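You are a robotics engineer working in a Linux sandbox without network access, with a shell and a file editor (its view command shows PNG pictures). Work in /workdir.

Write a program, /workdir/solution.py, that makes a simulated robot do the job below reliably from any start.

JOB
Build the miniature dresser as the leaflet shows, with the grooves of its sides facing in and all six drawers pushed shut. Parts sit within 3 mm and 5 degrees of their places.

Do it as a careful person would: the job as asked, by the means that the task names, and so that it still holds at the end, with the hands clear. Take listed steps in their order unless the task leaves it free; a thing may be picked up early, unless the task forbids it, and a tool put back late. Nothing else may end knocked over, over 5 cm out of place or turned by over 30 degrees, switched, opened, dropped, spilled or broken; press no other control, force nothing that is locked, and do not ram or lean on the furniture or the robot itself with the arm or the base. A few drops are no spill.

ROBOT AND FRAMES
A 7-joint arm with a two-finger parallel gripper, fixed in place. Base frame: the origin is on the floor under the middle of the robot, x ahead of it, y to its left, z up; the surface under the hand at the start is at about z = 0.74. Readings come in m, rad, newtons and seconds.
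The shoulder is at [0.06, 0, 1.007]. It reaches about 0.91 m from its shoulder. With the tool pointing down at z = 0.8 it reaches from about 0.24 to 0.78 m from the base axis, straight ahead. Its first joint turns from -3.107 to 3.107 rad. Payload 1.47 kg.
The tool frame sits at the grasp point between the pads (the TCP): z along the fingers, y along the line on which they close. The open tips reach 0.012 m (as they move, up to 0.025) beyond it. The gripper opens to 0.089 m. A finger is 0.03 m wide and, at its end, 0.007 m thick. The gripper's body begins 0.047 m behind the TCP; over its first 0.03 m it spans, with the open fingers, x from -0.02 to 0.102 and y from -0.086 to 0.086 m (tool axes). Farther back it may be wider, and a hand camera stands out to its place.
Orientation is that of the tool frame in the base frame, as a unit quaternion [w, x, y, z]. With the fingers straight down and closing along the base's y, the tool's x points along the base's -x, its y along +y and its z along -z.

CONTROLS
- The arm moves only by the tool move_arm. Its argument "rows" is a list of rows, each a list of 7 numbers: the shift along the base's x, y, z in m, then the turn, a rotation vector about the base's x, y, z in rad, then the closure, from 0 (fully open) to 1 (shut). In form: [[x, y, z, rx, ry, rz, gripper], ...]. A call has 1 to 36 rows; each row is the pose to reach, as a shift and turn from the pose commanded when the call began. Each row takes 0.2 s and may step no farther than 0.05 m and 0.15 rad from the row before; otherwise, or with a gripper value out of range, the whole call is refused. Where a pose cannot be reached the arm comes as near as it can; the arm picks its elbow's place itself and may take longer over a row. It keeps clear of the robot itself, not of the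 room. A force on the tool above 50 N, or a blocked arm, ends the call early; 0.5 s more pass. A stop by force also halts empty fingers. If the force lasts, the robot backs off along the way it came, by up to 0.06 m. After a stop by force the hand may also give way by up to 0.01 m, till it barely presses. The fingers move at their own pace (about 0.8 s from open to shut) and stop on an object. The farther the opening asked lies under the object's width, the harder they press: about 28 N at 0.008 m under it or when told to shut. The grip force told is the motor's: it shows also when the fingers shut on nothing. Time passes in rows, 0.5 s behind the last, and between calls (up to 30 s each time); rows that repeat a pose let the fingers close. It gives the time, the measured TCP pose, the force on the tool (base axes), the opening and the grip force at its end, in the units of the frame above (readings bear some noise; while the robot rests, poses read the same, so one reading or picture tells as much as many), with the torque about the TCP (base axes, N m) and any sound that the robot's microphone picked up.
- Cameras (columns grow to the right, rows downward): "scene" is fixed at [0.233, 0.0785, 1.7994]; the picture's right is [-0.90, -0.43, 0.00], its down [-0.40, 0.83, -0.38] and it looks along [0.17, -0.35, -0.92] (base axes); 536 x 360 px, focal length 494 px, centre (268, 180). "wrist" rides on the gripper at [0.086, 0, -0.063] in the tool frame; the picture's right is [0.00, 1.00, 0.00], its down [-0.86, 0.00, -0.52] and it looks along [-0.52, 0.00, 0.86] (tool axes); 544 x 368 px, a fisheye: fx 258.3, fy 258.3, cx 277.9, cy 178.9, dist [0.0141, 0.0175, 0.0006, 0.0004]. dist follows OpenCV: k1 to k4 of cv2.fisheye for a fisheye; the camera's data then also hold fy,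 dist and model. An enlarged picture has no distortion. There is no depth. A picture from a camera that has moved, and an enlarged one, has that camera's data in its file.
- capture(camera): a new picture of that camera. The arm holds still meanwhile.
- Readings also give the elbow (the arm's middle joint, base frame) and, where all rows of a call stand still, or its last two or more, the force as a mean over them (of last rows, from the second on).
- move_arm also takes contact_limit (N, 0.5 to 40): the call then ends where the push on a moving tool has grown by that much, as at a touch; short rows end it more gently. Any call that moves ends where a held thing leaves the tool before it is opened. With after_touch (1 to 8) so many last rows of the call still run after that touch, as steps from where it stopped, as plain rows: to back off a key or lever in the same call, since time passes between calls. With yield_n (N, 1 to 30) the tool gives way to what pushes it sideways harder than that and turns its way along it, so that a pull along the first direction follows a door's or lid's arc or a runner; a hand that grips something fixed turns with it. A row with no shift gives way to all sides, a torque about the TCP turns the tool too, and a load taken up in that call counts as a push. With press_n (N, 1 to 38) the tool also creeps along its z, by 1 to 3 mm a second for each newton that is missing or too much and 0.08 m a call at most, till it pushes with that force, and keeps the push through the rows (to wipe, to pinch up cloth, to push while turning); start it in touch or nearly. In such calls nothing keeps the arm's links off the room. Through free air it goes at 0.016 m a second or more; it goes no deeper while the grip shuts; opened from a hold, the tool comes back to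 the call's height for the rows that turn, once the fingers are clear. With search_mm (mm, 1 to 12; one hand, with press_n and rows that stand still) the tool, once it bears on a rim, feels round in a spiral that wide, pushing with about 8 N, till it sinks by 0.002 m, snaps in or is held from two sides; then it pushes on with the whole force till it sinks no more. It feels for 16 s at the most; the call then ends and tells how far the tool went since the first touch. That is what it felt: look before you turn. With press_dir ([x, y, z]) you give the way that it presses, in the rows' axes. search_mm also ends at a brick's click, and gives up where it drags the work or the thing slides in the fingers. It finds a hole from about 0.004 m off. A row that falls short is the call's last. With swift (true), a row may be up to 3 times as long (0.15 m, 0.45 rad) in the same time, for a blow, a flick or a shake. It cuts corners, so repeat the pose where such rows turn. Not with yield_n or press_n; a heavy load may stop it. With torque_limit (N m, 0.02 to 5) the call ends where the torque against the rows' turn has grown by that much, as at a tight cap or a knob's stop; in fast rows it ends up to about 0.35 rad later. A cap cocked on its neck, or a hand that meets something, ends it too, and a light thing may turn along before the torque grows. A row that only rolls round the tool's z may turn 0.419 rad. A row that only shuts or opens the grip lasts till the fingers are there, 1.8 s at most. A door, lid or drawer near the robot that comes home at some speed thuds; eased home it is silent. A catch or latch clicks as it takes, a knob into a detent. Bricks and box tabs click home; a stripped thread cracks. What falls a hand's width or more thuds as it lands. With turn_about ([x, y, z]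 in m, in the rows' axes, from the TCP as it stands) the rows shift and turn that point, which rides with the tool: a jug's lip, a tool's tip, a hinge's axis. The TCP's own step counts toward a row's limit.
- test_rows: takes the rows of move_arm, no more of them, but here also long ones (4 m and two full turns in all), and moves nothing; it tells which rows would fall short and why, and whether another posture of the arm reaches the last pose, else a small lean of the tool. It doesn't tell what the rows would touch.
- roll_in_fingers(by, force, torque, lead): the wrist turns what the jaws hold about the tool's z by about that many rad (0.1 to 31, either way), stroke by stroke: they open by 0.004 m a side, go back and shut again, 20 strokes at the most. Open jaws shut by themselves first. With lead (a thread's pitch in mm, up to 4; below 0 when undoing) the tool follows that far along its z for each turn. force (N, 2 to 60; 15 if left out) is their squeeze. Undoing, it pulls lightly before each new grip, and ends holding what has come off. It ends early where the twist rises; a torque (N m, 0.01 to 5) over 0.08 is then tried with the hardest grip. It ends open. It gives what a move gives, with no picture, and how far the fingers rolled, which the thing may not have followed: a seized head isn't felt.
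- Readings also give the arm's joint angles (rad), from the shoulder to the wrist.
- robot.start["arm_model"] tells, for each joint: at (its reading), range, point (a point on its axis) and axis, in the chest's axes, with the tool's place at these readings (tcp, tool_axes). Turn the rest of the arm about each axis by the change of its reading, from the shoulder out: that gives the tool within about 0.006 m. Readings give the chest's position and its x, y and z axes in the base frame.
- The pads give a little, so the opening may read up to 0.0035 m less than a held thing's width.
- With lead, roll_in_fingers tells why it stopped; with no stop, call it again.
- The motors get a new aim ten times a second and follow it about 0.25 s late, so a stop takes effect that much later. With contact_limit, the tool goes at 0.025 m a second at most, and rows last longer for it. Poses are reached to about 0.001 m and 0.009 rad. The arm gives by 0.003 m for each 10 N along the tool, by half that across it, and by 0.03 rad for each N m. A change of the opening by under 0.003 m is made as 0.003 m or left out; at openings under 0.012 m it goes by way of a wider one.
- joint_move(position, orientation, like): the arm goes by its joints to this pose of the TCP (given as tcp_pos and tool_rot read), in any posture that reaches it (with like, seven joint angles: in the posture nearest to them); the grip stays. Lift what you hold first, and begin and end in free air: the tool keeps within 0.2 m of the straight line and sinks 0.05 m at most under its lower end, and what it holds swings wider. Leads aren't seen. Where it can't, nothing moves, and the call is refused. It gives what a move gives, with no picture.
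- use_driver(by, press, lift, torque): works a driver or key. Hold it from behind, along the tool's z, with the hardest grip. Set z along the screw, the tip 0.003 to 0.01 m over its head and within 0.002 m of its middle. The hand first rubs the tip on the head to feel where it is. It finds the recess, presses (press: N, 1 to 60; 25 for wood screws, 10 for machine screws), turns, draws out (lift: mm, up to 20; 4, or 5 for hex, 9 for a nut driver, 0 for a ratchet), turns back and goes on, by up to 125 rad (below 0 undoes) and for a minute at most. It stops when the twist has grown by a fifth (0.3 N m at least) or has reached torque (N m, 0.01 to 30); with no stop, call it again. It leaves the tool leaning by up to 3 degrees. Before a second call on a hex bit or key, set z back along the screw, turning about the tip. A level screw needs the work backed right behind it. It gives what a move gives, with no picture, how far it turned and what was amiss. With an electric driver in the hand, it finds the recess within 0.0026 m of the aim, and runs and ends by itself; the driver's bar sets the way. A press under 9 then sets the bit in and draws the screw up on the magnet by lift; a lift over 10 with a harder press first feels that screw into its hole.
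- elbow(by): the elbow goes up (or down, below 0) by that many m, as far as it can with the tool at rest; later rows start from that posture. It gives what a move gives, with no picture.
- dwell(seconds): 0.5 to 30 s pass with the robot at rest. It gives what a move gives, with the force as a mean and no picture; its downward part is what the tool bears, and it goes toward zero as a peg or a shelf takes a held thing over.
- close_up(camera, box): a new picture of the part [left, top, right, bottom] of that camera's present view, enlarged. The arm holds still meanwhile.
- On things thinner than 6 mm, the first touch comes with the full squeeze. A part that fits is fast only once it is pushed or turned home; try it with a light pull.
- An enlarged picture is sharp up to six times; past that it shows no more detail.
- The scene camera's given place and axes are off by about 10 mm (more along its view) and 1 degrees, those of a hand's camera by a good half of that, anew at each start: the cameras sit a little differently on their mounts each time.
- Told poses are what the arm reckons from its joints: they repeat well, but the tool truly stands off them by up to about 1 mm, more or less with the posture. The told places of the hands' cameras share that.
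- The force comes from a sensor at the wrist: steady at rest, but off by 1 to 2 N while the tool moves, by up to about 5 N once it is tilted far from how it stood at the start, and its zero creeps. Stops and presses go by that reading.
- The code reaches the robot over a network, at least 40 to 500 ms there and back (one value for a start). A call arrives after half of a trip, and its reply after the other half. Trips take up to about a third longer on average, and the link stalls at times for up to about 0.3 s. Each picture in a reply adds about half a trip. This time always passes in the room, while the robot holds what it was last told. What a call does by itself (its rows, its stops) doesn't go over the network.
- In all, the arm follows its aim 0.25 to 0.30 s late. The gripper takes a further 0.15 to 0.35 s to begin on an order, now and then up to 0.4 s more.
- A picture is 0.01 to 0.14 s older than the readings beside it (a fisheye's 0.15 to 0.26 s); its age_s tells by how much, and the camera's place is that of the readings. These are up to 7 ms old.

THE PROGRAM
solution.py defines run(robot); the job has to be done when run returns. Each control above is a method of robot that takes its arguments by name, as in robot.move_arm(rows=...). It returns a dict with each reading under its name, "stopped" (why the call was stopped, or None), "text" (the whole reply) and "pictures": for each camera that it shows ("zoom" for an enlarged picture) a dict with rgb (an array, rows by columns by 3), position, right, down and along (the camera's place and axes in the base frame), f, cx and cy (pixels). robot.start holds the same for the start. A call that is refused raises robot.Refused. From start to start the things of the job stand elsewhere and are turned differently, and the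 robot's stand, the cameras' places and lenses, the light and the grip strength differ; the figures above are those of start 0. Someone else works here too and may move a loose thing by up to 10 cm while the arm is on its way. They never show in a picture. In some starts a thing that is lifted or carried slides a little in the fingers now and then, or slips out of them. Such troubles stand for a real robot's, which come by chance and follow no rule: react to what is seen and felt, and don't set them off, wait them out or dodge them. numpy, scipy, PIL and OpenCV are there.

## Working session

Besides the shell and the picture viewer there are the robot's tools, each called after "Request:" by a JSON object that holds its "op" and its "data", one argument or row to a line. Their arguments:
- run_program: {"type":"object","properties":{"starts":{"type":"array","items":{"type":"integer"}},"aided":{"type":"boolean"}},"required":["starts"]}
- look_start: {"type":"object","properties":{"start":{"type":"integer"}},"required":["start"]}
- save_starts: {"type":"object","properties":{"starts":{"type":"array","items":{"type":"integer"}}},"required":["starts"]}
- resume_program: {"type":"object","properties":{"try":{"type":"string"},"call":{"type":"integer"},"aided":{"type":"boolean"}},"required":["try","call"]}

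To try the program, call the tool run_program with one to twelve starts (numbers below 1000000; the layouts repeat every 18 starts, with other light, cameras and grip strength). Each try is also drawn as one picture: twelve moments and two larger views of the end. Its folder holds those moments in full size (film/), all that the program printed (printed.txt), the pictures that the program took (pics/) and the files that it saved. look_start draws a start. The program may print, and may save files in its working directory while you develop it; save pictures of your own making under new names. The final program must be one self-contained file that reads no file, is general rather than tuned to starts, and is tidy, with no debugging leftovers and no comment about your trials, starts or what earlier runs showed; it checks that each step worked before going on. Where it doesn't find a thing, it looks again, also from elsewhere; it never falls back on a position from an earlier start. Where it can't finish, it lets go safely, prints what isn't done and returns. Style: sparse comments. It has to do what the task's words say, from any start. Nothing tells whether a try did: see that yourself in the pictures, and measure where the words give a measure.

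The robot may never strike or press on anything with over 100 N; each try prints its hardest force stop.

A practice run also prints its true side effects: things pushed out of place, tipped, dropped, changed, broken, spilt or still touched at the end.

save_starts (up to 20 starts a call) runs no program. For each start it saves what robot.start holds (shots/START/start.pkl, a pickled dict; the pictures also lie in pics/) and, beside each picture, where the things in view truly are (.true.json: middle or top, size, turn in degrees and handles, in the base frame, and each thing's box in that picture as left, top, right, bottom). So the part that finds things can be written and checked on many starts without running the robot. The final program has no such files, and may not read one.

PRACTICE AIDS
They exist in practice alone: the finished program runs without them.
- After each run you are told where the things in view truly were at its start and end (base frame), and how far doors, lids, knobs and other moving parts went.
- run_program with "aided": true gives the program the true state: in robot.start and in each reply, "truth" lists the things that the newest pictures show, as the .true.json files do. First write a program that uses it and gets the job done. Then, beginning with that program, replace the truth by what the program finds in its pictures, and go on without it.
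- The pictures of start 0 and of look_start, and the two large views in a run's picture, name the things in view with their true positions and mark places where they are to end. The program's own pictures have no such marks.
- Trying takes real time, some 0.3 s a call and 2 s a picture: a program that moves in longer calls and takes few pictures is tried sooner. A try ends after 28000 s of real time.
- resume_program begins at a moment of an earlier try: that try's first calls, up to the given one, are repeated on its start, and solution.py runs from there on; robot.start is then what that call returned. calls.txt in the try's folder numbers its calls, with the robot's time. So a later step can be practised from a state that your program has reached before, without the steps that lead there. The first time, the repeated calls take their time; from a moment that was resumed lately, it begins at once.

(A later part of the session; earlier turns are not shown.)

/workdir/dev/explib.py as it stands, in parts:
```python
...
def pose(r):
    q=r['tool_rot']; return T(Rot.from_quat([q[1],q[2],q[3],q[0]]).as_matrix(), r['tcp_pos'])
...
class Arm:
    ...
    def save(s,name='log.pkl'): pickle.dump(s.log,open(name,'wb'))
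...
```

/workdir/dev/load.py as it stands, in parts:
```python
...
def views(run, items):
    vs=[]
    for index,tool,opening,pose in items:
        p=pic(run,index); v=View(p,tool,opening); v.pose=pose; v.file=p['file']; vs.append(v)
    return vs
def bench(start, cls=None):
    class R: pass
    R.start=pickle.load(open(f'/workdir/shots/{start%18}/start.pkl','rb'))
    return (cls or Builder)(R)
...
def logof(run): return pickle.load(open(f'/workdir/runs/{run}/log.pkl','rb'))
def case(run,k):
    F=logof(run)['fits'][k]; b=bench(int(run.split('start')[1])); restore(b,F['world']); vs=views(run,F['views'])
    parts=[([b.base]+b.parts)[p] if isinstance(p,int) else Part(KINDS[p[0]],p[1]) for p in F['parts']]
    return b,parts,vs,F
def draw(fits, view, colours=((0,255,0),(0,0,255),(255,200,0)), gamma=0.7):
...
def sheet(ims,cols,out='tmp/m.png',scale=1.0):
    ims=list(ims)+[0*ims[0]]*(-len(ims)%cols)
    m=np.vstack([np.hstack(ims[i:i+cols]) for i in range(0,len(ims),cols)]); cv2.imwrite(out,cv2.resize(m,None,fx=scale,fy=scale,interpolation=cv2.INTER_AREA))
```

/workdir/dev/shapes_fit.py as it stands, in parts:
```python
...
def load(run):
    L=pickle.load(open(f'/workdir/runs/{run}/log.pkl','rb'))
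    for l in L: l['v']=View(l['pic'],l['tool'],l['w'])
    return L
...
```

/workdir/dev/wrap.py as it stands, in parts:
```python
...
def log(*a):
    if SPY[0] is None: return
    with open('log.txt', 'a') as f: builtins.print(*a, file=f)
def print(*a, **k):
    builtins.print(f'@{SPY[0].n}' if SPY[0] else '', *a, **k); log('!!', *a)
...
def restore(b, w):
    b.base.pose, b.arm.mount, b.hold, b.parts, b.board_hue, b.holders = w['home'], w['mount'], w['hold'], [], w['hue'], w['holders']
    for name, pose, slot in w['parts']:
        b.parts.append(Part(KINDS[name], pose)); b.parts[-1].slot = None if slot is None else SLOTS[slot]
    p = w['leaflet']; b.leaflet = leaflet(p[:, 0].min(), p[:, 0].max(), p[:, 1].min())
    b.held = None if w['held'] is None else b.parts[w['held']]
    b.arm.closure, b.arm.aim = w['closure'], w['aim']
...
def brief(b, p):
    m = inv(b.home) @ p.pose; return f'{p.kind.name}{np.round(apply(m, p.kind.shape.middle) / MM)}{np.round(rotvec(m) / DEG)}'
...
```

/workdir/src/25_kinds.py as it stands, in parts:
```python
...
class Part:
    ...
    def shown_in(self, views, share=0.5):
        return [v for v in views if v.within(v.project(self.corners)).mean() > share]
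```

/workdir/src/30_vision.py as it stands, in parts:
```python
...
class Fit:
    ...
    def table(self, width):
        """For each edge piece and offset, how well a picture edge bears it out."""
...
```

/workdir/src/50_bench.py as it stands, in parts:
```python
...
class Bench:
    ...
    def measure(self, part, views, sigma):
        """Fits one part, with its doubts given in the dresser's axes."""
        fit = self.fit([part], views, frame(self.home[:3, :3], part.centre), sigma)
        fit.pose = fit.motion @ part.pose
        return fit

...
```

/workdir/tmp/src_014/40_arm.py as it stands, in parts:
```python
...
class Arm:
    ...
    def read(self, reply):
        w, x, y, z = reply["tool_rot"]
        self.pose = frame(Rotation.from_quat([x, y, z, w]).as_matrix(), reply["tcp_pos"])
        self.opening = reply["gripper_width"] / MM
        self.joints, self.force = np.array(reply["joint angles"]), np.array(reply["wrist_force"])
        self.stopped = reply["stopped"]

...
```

View /workdir/tmp/m.png

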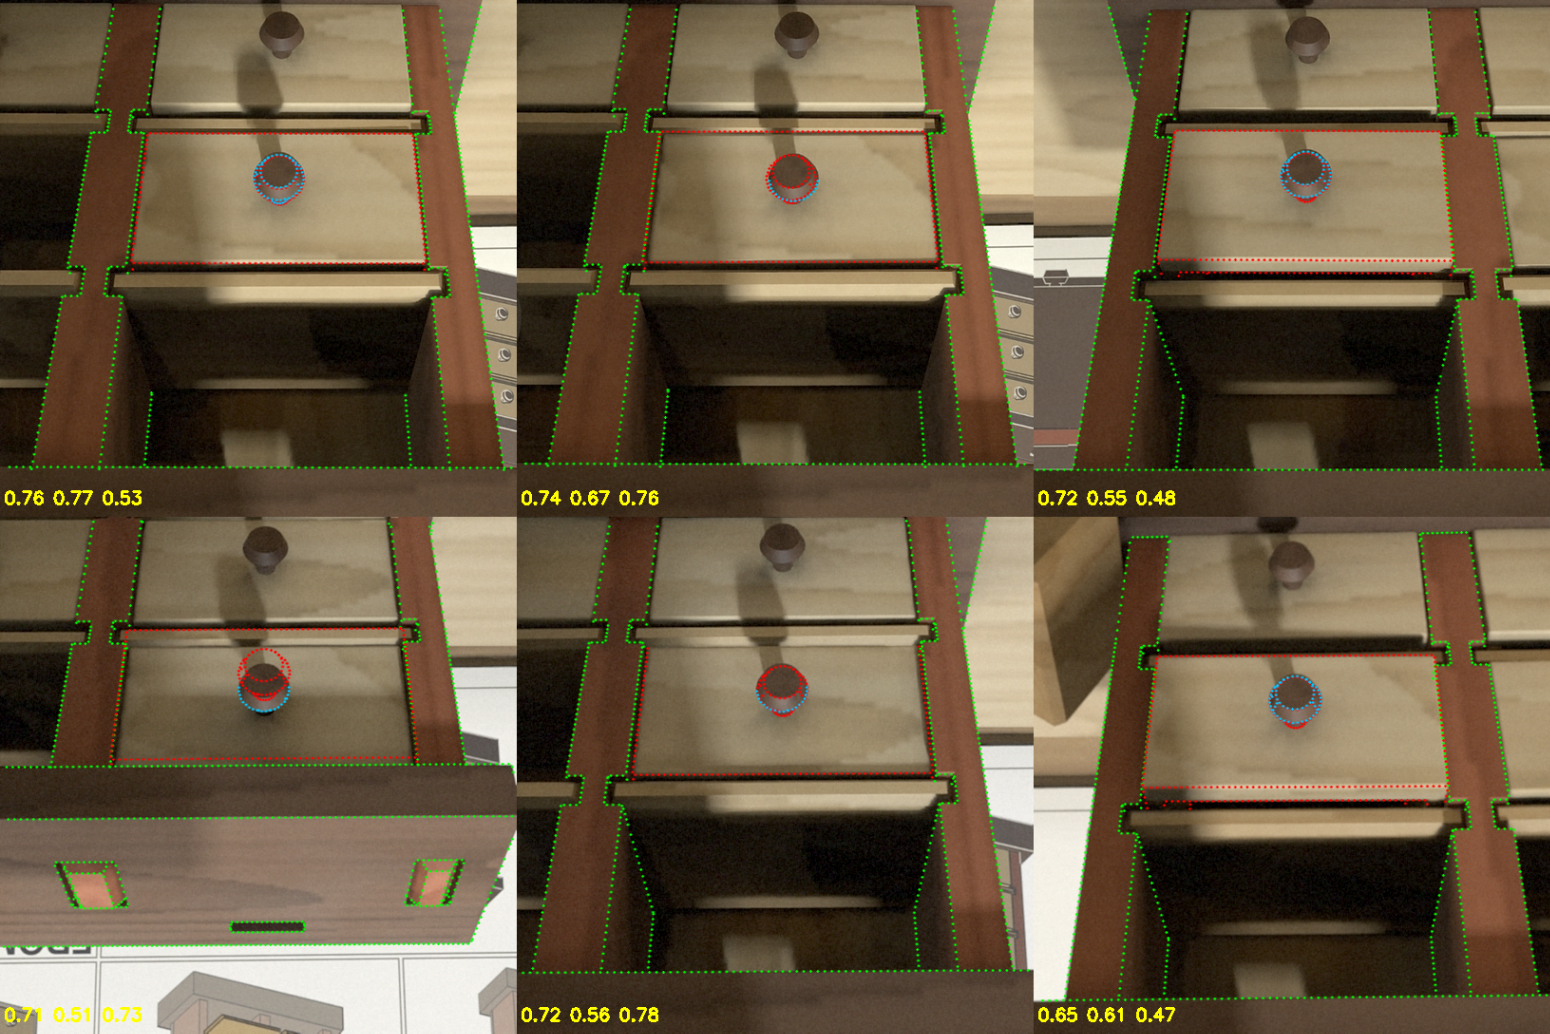

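```bash
cd /workdir; ls runs/014_start49/film runs/014_start51/film; python3 -c "
from PIL import Image
print(Image.open('runs/014_start49/film.png').size)"; ls runs/014_start49 | grep -v fit_
```

```text
runs/014_start49/film:
00_0s.png
01_49s.png
02_148s.png
03_245s.png
04_389s.png
05_598s.png
06_916s.png
07_1130s.png
08_1400s.png
09_1724s.png
10_2359s.png
11_2656s.png

runs/014_start51/film:
00_0s.png
01_41s.png
02_90s.png
03_174s.png
04_249s.png
05_391s.png
06_550s.png
07_838s.png
08_980s.png
09_1152s.png
10_1419s.png
11_1636s.png
(1280, 1000)
calls.txt
film
film.png
log.pkl
log.txt
pics
printed.txt
solution.py
```

```bash
cd /workdir; python3 -c "
from PIL import Image
a=Image.open('runs/014_start49/film.png'); b=Image.open('runs/014_start51/film.png')
m=Image.new('RGB',(1280,920)); m.paste(a.crop((0,540,1280,1000)),(0,0)); m.paste(b.crop((0,540,1280,1000)),(0,460)); m.save('tmp/m.png')"
```

```text
(no output)
```

View /workdir/tmp/m.png

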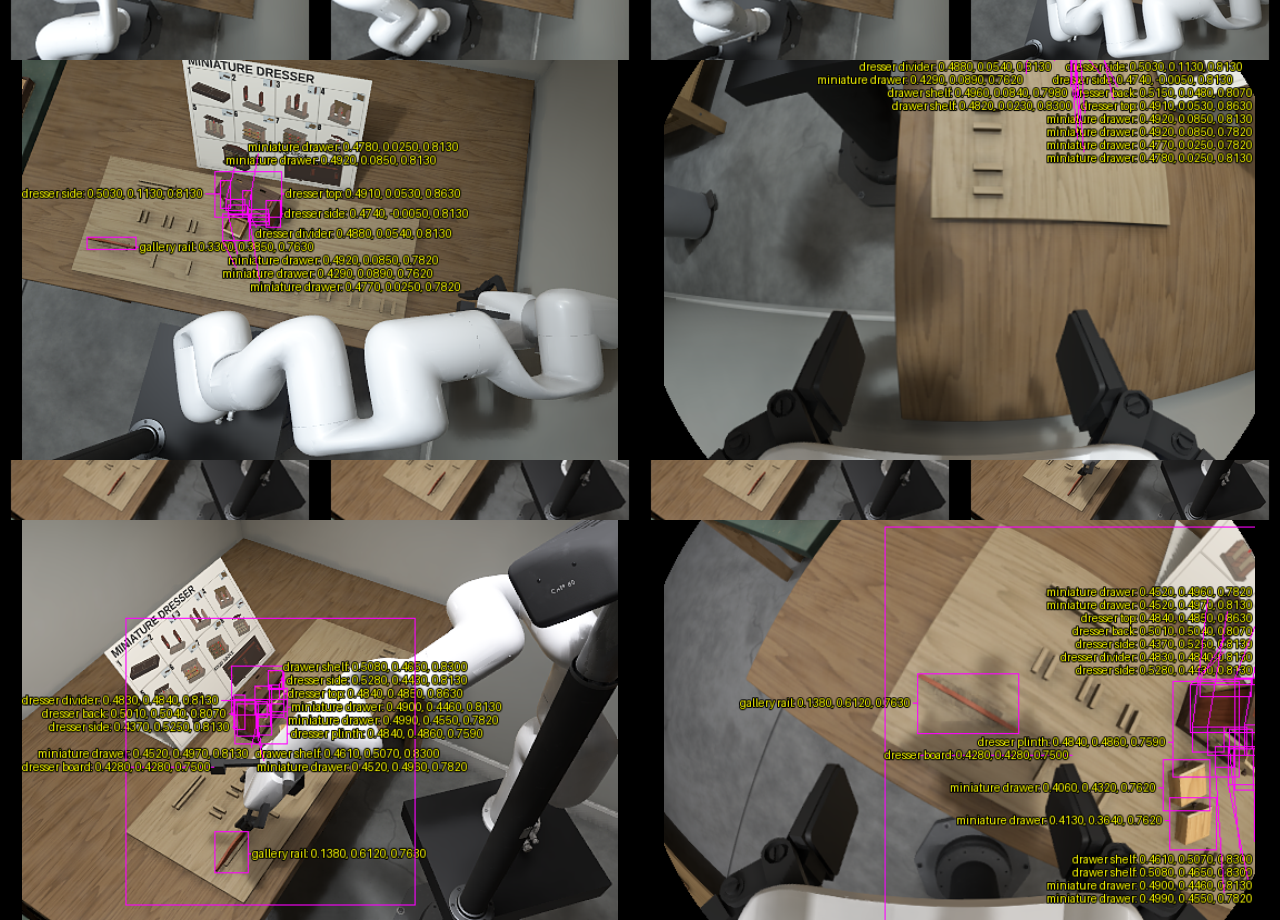

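```bash
cd /workdir; grep 'FOUND\|!!\|  take drawer\|set down' runs/014_start36/log.txt | sed -e 's/ \(side\|shelf\|top\|back\|divider\|rail\)\[[^]]*\]\[[^]]*\]//g' -e 's/cost.*//' -e 's/  */ /g' | cut -c1-260 | head -16;  awk '/== bottom right drawer/{f=1} /isn.t where/{f=0} f' runs/014_start36/log.txt | sed -e 's/err=\[[^]]*\]\[[^]]*\]//' -e 's/ q=\[[^]]*\]//' | cut -c1-120 | head -8
```

```text
 FOUND 16 drawer[383. 46. -7.][ 1. 0. 150.] drawer[-137. 12. -7.][ 0. 0. -89.] drawer[ 301. -235. -10.][ 1. 23. -174.] drawer[234. -55. -7.][ 0. 0. -15.] drawer[407. -72. -7.][ 1. 1. 50.] drawer[211. 72. -7.][ 0. -0. -4.]
 take drawer[ 301. -235. -10.][ 1. 23. -174.] 
 take drawer[-137. 12. -7.][ 0. 0. -89.] 
!! bottom left drawer: the drawer isn't where it was
 FOUND 16 drawer[383. 46. -7.][ 1. 0. 150.] drawer[ 300. -236. -10.][-164. -6. -1.] drawer[234. -55. -7.][ 0. 0. -15.] drawer[407. -72. -7.][ 1. 1. 50.] drawer[211. 72. -7.][ 0. -0. -4.] drawer[-131. 42. -7.][ 0. 1. -88.]
 take drawer[-131. 42. -7.][ 0. 1. -88.] 
!! bottom left drawer: the arm was stopped on its way (stopped in row 4: the held thing left the tool; the commanded pose is now the measured one)
 FOUND 16 drawer[383. 46. -7.][ 1. 0. 150.] drawer[ 300. -236. -10.][-164. -6. -1.] drawer[234. -55. -7.][ 0. 0. -15.] drawer[407. -72. -7.][ 1. 1. 50.] drawer[211. 72. -7.][ 0. -0. -4.] drawer[-138. 41. -7.][ 0. 0. -87.]
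 take drawer[-138. 41. -7.][ 0. 0. -87.] 
 take drawer[407. -72. -7.][ 1. 1. 50.] 
 take drawer[211. 72. -7.][ 0. -0. -4.] 
 take drawer[234. -55. -7.][ 0. 0. -15.] 
!! middle right drawer: the arm was stopped on its way (stopped in row 14: the held thing left the tool; the commanded pose is now the measured one)
 FOUND 15 drawer[383. 46. -7.][ 1. 0. 150.] drawer[ 300. -236. -10.][-164. -6. -1.]
 FOUND 16 drawer[383. 46. -7.][ 1. 0. 150.] drawer[ 300. -236. -9.][-164. -6. -1.] drawer[ 93. -15. 3.][ 109. -111. -31.]
!! make room middle right drawer
== bottom right drawer mark 431 t=729
  take drawer[407. -72.  -7.][ 1.  1. 50.] cost 1.86 room 9 g [  0. -24.  30.] [ 0.    0.26 -0.97] [-1.7   0.42  0.03  1
  [432] move_arm rows=24 lim=None t=737.0 p=[ 297.  -405.8  935. ] F=[-0.1 -0.1  0. ] w=72.5 
  [433] move_arm rows=19 lim=None t=741.4 p=[  95.6 -526.6  930.2] F=[-0.4  0.2 -0.3] w=72.0 
  [434] move_arm rows=3 lim=None t=742.6 p=[  57.2 -536.7  928.2] F=[-0.5  0.4 -0.2] w=72.0 
   planned [-1.7   0.3   0.02  1.78  0.29  1.14  1.24]
  [435] joint_move rows=0 lim=None t=744.0 p=[  57.1 -536.8  928.6] F=[-0.5  0.5 -0.3] w=72.0 
  [436] move_arm rows=4 lim=None t=745.4 p=[  56.9 -537.   835.5] F=[-0.5  0.3 -0.3] w=72.5 
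```

```bash
cd /workdir
python3 - <<'E'
import json
for t in json.load(open('/workdir/shots/0/pics/000_scene.true.json'))['things']:
    if 'miniature' in t['name']: print({k:v for k,v in t.items() if k!='box'})
E
cat > tmp/k7.py <<'E'
from dev.load import *
rows=[]
for run in sys.argv[1:]:
    lines=open(f'runs/{run}/log.txt').read().split('\n'); took=False; n=0
    for l in lines:
        if l.startswith('  take drawer'): took=True
        if took and ' drawer: d=' in l:
            took=False; k=int(l.split()[1]); b,parts,vs,F=case(run,k); p=parts[0]; n+=1
            if n>9: break
            f=b.measure(p,vs,(3,3,1.5,2,2,3)); pose=f.pose; ev=[]
            for t in p.kind.turns:
                p.pose=pose@t; ev.append(b.measure(p,vs,(1.2,1.2,1.2,1.5,1.5,1.5)).evidence)
            p.pose=pose; print(run[-2:],k,brief(b,p),f'sup {f.support:.2f} was',l.split('sup=')[1][:4],np.round(ev))
E
(python3 tmp/k7.py 014_start36 014_start40 > tmp/o1.txt &  python3 tmp/k7.py 014_start51 014_start46 > tmp/o2.txt; wait); cat tmp/o1.txt tmp/o2.txt
```

```text
{'name': 'miniature drawer', 'centre': [0.336, -0.493, 0.762], 'size': [0.051, 0.056, 0.026], 'yaw': -139.0, 'tilt': 0, 'foot_top_z': [0.749, 0.775]}
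{'name': 'miniature drawer', 'centre': [0.061, -0.344, 0.76], 'size': [0.051, 0.056, 0.026], 'yaw': 50.0, 'tilt': 16, 'foot_top_z': [0.739, 0.781]}
{'name': 'miniature drawer', 'centre': [0.2, -0.603, 0.762], 'size': [0.051, 0.056, 0.026], 'yaw': 15.0, 'tilt': 0, 'foot_top_z': [0.749, 0.775]}
{'name': 'miniature drawer', 'centre': [0.545, -0.204, 0.762], 'size': [0.051, 0.056, 0.026], 'yaw': 136.0, 'tilt': 0, 'foot_top_z': [0.749, 0.775]}
{'name': 'miniature drawer', 'centre': [0.23, -0.419, 0.762], 'size': [0.051, 0.056, 0.026], 'yaw': -150.0, 'tilt': 0, 'foot_top_z': [0.749, 0.775]}
{'name': 'miniature drawer', 'centre': [0.094, -0.533, 0.762], 'size': [0.051, 0.056, 0.026], 'yaw': -85.0, 'tilt': 0, 'foot_top_z': [0.749, 0.775]}
 36 92 drawer[ 300. -236.  -10.][   1.   23. -174.] sup 0.57 was 0.60 [52. -1. 38. 23. 41. 24. 74. 23.]
 36 93 drawer[-132.   14.   -6.][  0.  -0. -89.] sup 0.20 was 0.21 [-60. -73. -81. -72. -51. -52. -46. -54.]
 36 94 drawer[-131.   42.   -7.][  0.  -1. -88.] sup 0.56 was 0.58 [ 52. -22.  17. -27.  -5.  -7.  17. -11.]
 36 96 drawer[-137.   41.   -7.][  0.  -1. -87.] sup 0.57 was 0.60 [ 56. -27.  24. -31.  -1.  -2.  19.   1.]
 36 107 drawer[406. -72.  -7.][ 1.  0. 50.] sup 0.73 was 0.77 [100.  -2.  44.   3.  17.  26.  68.  23.]
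 36 116 drawer[211.  72.  -7.][ 0. -0. -4.] sup 0.60 was 0.66 [ 63. -22.  -1. -27.   4.   2.  40.  -1.]
 36 125 drawer[234. -55.  -6.][  0.  -0. -15.] sup 0.58 was 0.62 [ 55. -26.  11. -26.   6.  -1.  25.  -4.]
 36 127 drawer[383.  45.  -7.][  0.   0. 150.] sup 0.66 was 0.70 [ 98. -26.  17. -26.  29.  16.  68.  18.]
 36 130 drawer[285. -50.  -7.][  0.   1. 150.] sup 0.68 was 0.74 [88. -7. 31. -4. 27. 23. 62. 24.]
 40 111 drawer[255.  79.  -8.][  0.   1. 166.] sup 0.71 was 0.76 [ 98. -13.  39. -14.  33.  22.  66.  16.]
 40 120 drawer[354. -75.  -7.][  0.  -0. -95.] sup 0.68 was 0.70 [ 87. -10.  25.  -7.  33.  14.  43.  13.]
 40 129 drawer[381.  88.  -7.][0. 0. 5.] sup 0.63 was 0.60 [ 71. -25.  28. -27.  22.  -8.  34.  -4.]
 40 140 drawer[  24. -187.   -8.][  1.  -1. -71.] sup 0.66 was 0.70 [ 77. -17.  27.  -8.  22.  15.  48.  16.]
 40 149 drawer[169. -50.  -7.][ 1. -0. -5.] sup 0.60 was 0.63 [ 63. -21.  35. -25.  13.   4.  39.  10.]
 40 158 drawer[ 135. -235.  -10.][11. -5. 56.] sup 0.78 was 0.82 [117.  -2.  61.   3.  42.  15.  81.  20.]
 40 160 drawer[269.  40.  -7.][  0.   1. 150.] sup 0.70 was 0.75 [ 90.  -9.  40. -13.  27.  20.  70.  22.]
 51 92 drawer[ -33. -176.   -8.][  1.  -0. -27.] sup 0.69 was 0.72 [ 91. -14.  34. -20.  13.  15.  54.  17.]
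 51 101 drawer[234. -47.  -7.][  0.  -0. -14.] sup 0.60 was 0.62 [ 67. -27.  15. -33.   8.   1.  30.  -1.]
 51 110 drawer[123. -64.  -7.][  0.   0. -88.] sup 0.70 was 0.70 [104.  -7.  29. -19.  28.  -4.  63.  -1.]
 51 112 drawer[  16. -171.   -7.][  0.  -0. -30.] sup 0.65 was 0.69 [ 81. -15.  39. -16.  22.  13.  39.  19.]
 51 121 drawer[347.  83.  -7.][ -0.  -0. -99.] sup 0.78 was 0.82 [148. -10.  68.   4.  51.  16. 103.  42.]
 51 123 drawer[  16. -170.   -7.][  0.  -0. -30.] sup 0.66 was 0.70 [ 82. -20.  40. -23.  30.  14.  60.  23.]
 51 132 drawer[395. -20.  -8.][-1. -1. 80.] sup 0.11 was 0.11 [-106. -108. -101. -106.  -55.  -60.  -59.  -56.]
 51 133 drawer[328. -11.  -7.][ 1.  0. 80.] sup 0.73 was 0.78 [112.  -5.  44. -11.  22.  20.  72.  24.]
 51 142 drawer[ -75. -167.   -7.][  0.  -0. -43.] sup 0.64 was 0.69 [ 77. -26.  35. -23.  32.   1.  41.   4.]
 46 101 drawer[178. -81.  -7.][1. 0. 8.] sup 0.68 was 0.73 [ 92. -15.  37. -11.  35.  23.  74.  23.]
 46 110 drawer[264. -14.  -7.][  0.   1. 118.] sup 0.72 was 0.77 [103.  -6.  45.  -8.  12.  25.  72.  26.]
 46 119 drawer[389.   9.  -7.][   0.   -1. -120.] sup 0.60 was 0.63 [ 64. -14.  44. -16.  34.   0.  55.   2.]
 46 128 drawer[  57. -219.   -7.][  0.  -0. -20.] sup 0.67 was 0.73 [ 87. -10.  34. -10.  30.  27.  75.  27.]
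 46 137 drawer[130.  35.  -7.][  0.   0. -32.] sup 0.87 was 0.87 [154.   7.  20.   7.  38.  22. 108.  11.]
 46 139 drawer[164. -52.  -7.][  -0.   -1. -180.] sup 0.68 was 0.72 [ 90.  -8.  41. -17.  38.  25.  53.  20.]
 46 150 drawer[397. 102.  -8.][ -1.  28. 173.] sup 0.72 was 0.75 [129. -13.  71.  -9.  60.  34.  86.  31.]
 46 153 drawer[278.  88.  -7.][  -0.   -1. -179.] sup 0.72 was 0.77 [104. -14.  47.  -9.  18.  26.  66.  20.]
```

```bash
cd /workdir; cat > tmp/k8.py <<'E'
from dev.load import *
ims=[]
for run,k in (('014_start36',92),('014_start36',116),('014_start46',119)):
    b,parts,vs,F=case(run,k); p=parts[0]
    f=b.measure(p,vs,(3,3,1.5,2,2,3)); pose=f.pose; p.pose=pose
    g=b.measure(p,vs,(1.2,1.2,1.2,1.5,1.5,1.5)); ims.append(draw([g],vs[0],gamma=1))
    for t in g.traces:
        o=np.concatenate([t.weight]); print([ (round(w,2),int((np.round(t.weight,2)==round(w,2)).sum()),round(float(g.vote[np.round(t.weight,2)==round(w,2)].mean()),2)) for w in (1,0.6,0.24,0.4,0.3) if (np.round(t.weight,2)==w).any()])
sheet(ims,3,scale=0.95)
E
python3 tmp/k8.py
```

```text
 [(1, 83, 0.74), (0.6, 86, 0.24), (0.24, 14, 0.63), (0.4, 2, 0.81)]
 [(1, 84, 0.69), (0.6, 88, 0.82), (0.24, 14, 0.53), (0.4, 2, 0.46)]
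 [(1, 43, 0.7), (0.6, 85, 0.41), (0.24, 21, 0.55), (0.4, 48, 0.91), (0.3, 1, 0.09)]
```

View /workdir/tmp/m.png

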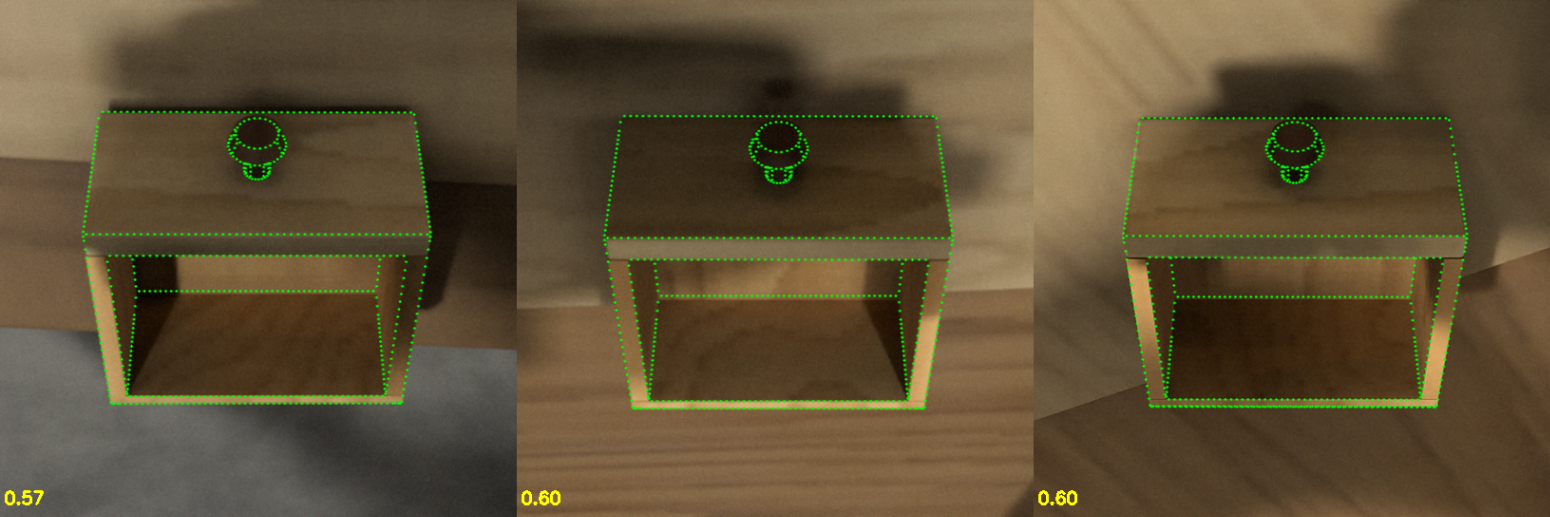

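```bash
cd /workdir; cat > tmp/k9.py <<'E'
from dev.load import *
def evs(f):
    if not hasattr(f,'vote') or len(f.vote)!=len(f.weight): return np.zeros(5)
    bg=(f.table(0.8)[:,1:-1]/f.weight[:,None]); far=np.r_[0:4,11:15]; bg=bg[:,far].mean(axis=1); m=bg@f.weight/f.weight.sum()
    r=np.sqrt(f.vote)
    return np.array([(f.vote-0.4)@f.weight,(f.vote-0.25)@f.weight,(f.vote-0.15)@f.weight,(f.vote-0.1-m)@f.weight,(r-0.4)@f.weight])
def margins(b,p,vs):
    kind,pose=p.kind,p.pose; good=[];bad=[]
    for p.kind,t in itertools.product(kind.twins,kind.turns):
        p.pose=pose@t; e=evs(b.measure(p,vs,(1.2,1.2,1.2,1.5,1.5,1.5)))
        (good if p.kind is kind and any(np.allclose(t,s) for s in kind.same) else bad).append(e)
    p.kind,p.pose=kind,pose
    return np.max(good,axis=0)-np.max(bad,axis=0)
R={}
for run in sys.argv[1:]:
    lines=open(f'runs/{run}/log.txt').read().split('\n'); took=False; n=0
    for l in lines:
        if l.startswith('  take'): took=True
        if took and (' drawer: d=' in l or ' side: d=' in l):
            took=False; k=int(l.split()[1]); b,parts,vs,F=case(run,k); p=parts[0]; n+=1
            if n>8: break
            f=b.measure(p,vs,(3,3,1.5,2,2,3)); p.pose=f.pose
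            if f.support>0.4: R.setdefault('sight '+p.kind.name,[]).append(margins(b,p,vs))
    rv=logof(run)['reviews'][0]; b=bench(int(run[-2:])); restore(b,rv['after']); vs=views(run,rv['views'])
    for p in b.parts:
        if p.kind.name in('drawer','side','divider','top'):
            if p.kind.name=='top': continue
            R.setdefault('survey '+p.kind.name,[]).append(margins(b,p,p.shown_in(vs)))
for k,v in R.items(): v=np.array(v); print(k,len(v),'min',v.min(0).round(),'2nd',np.sort(v,0)[1].round(),'med',np.median(v,0).round())
E
(python3 tmp/k9.py 014_start36 014_start40 014_start44 > tmp/o1.txt &  python3 tmp/k9.py 014_start51 014_start46 014_start49 > tmp/o2.txt; wait); cat tmp/o1.txt tmp/o2.txt
```

```text
 sight side 6 min [24. 23. 18. 15. 27.] 2nd [25. 24. 19. 18. 29.] med [28. 27. 23. 22. 32.]
 sight drawer 11 min [-23. -11.  -3.  -6.  -3.] 2nd [23. 26. 25. 29. 29.] med [32. 40. 42. 42. 38.]
 survey drawer 18 min [11. 11. 10. 11.  7.] 2nd [12. 12. 11. 12.  9.] med [31. 30. 30. 28. 25.]
 survey side 6 min [57. 53. 51. 41. 51.] 2nd [72. 74. 71. 58. 74.] med [81. 79. 78. 71. 80.]
 survey divider 3 min [106. 131. 148. 151. 127.] 2nd [180. 212. 229. 230. 199.] med [180. 212. 229. 230. 199.]
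 sight side 6 min [24. 23. 16. 14. 28.] 2nd [26. 24. 19. 14. 29.] med [36. 28. 21. 18. 33.]
 sight drawer 17 min [ 9. 18. 17. 21. 26.] 2nd [12. 26. 30. 33. 27.] med [35. 47. 48. 56. 46.]
 survey drawer 18 min [9. 8. 7. 7. 8.] 2nd [11. 10.  9. 10.  8.] med [21. 21. 21. 19. 18.]
 survey side 6 min [44. 42. 40. 29. 44.] 2nd [75. 71. 68. 54. 70.] med [90. 90. 90. 75. 92.]
 survey divider 3 min [195. 223. 219. 223. 206.] 2nd [202. 229. 252. 254. 215.] med [202. 229. 252. 254. 215.]
```

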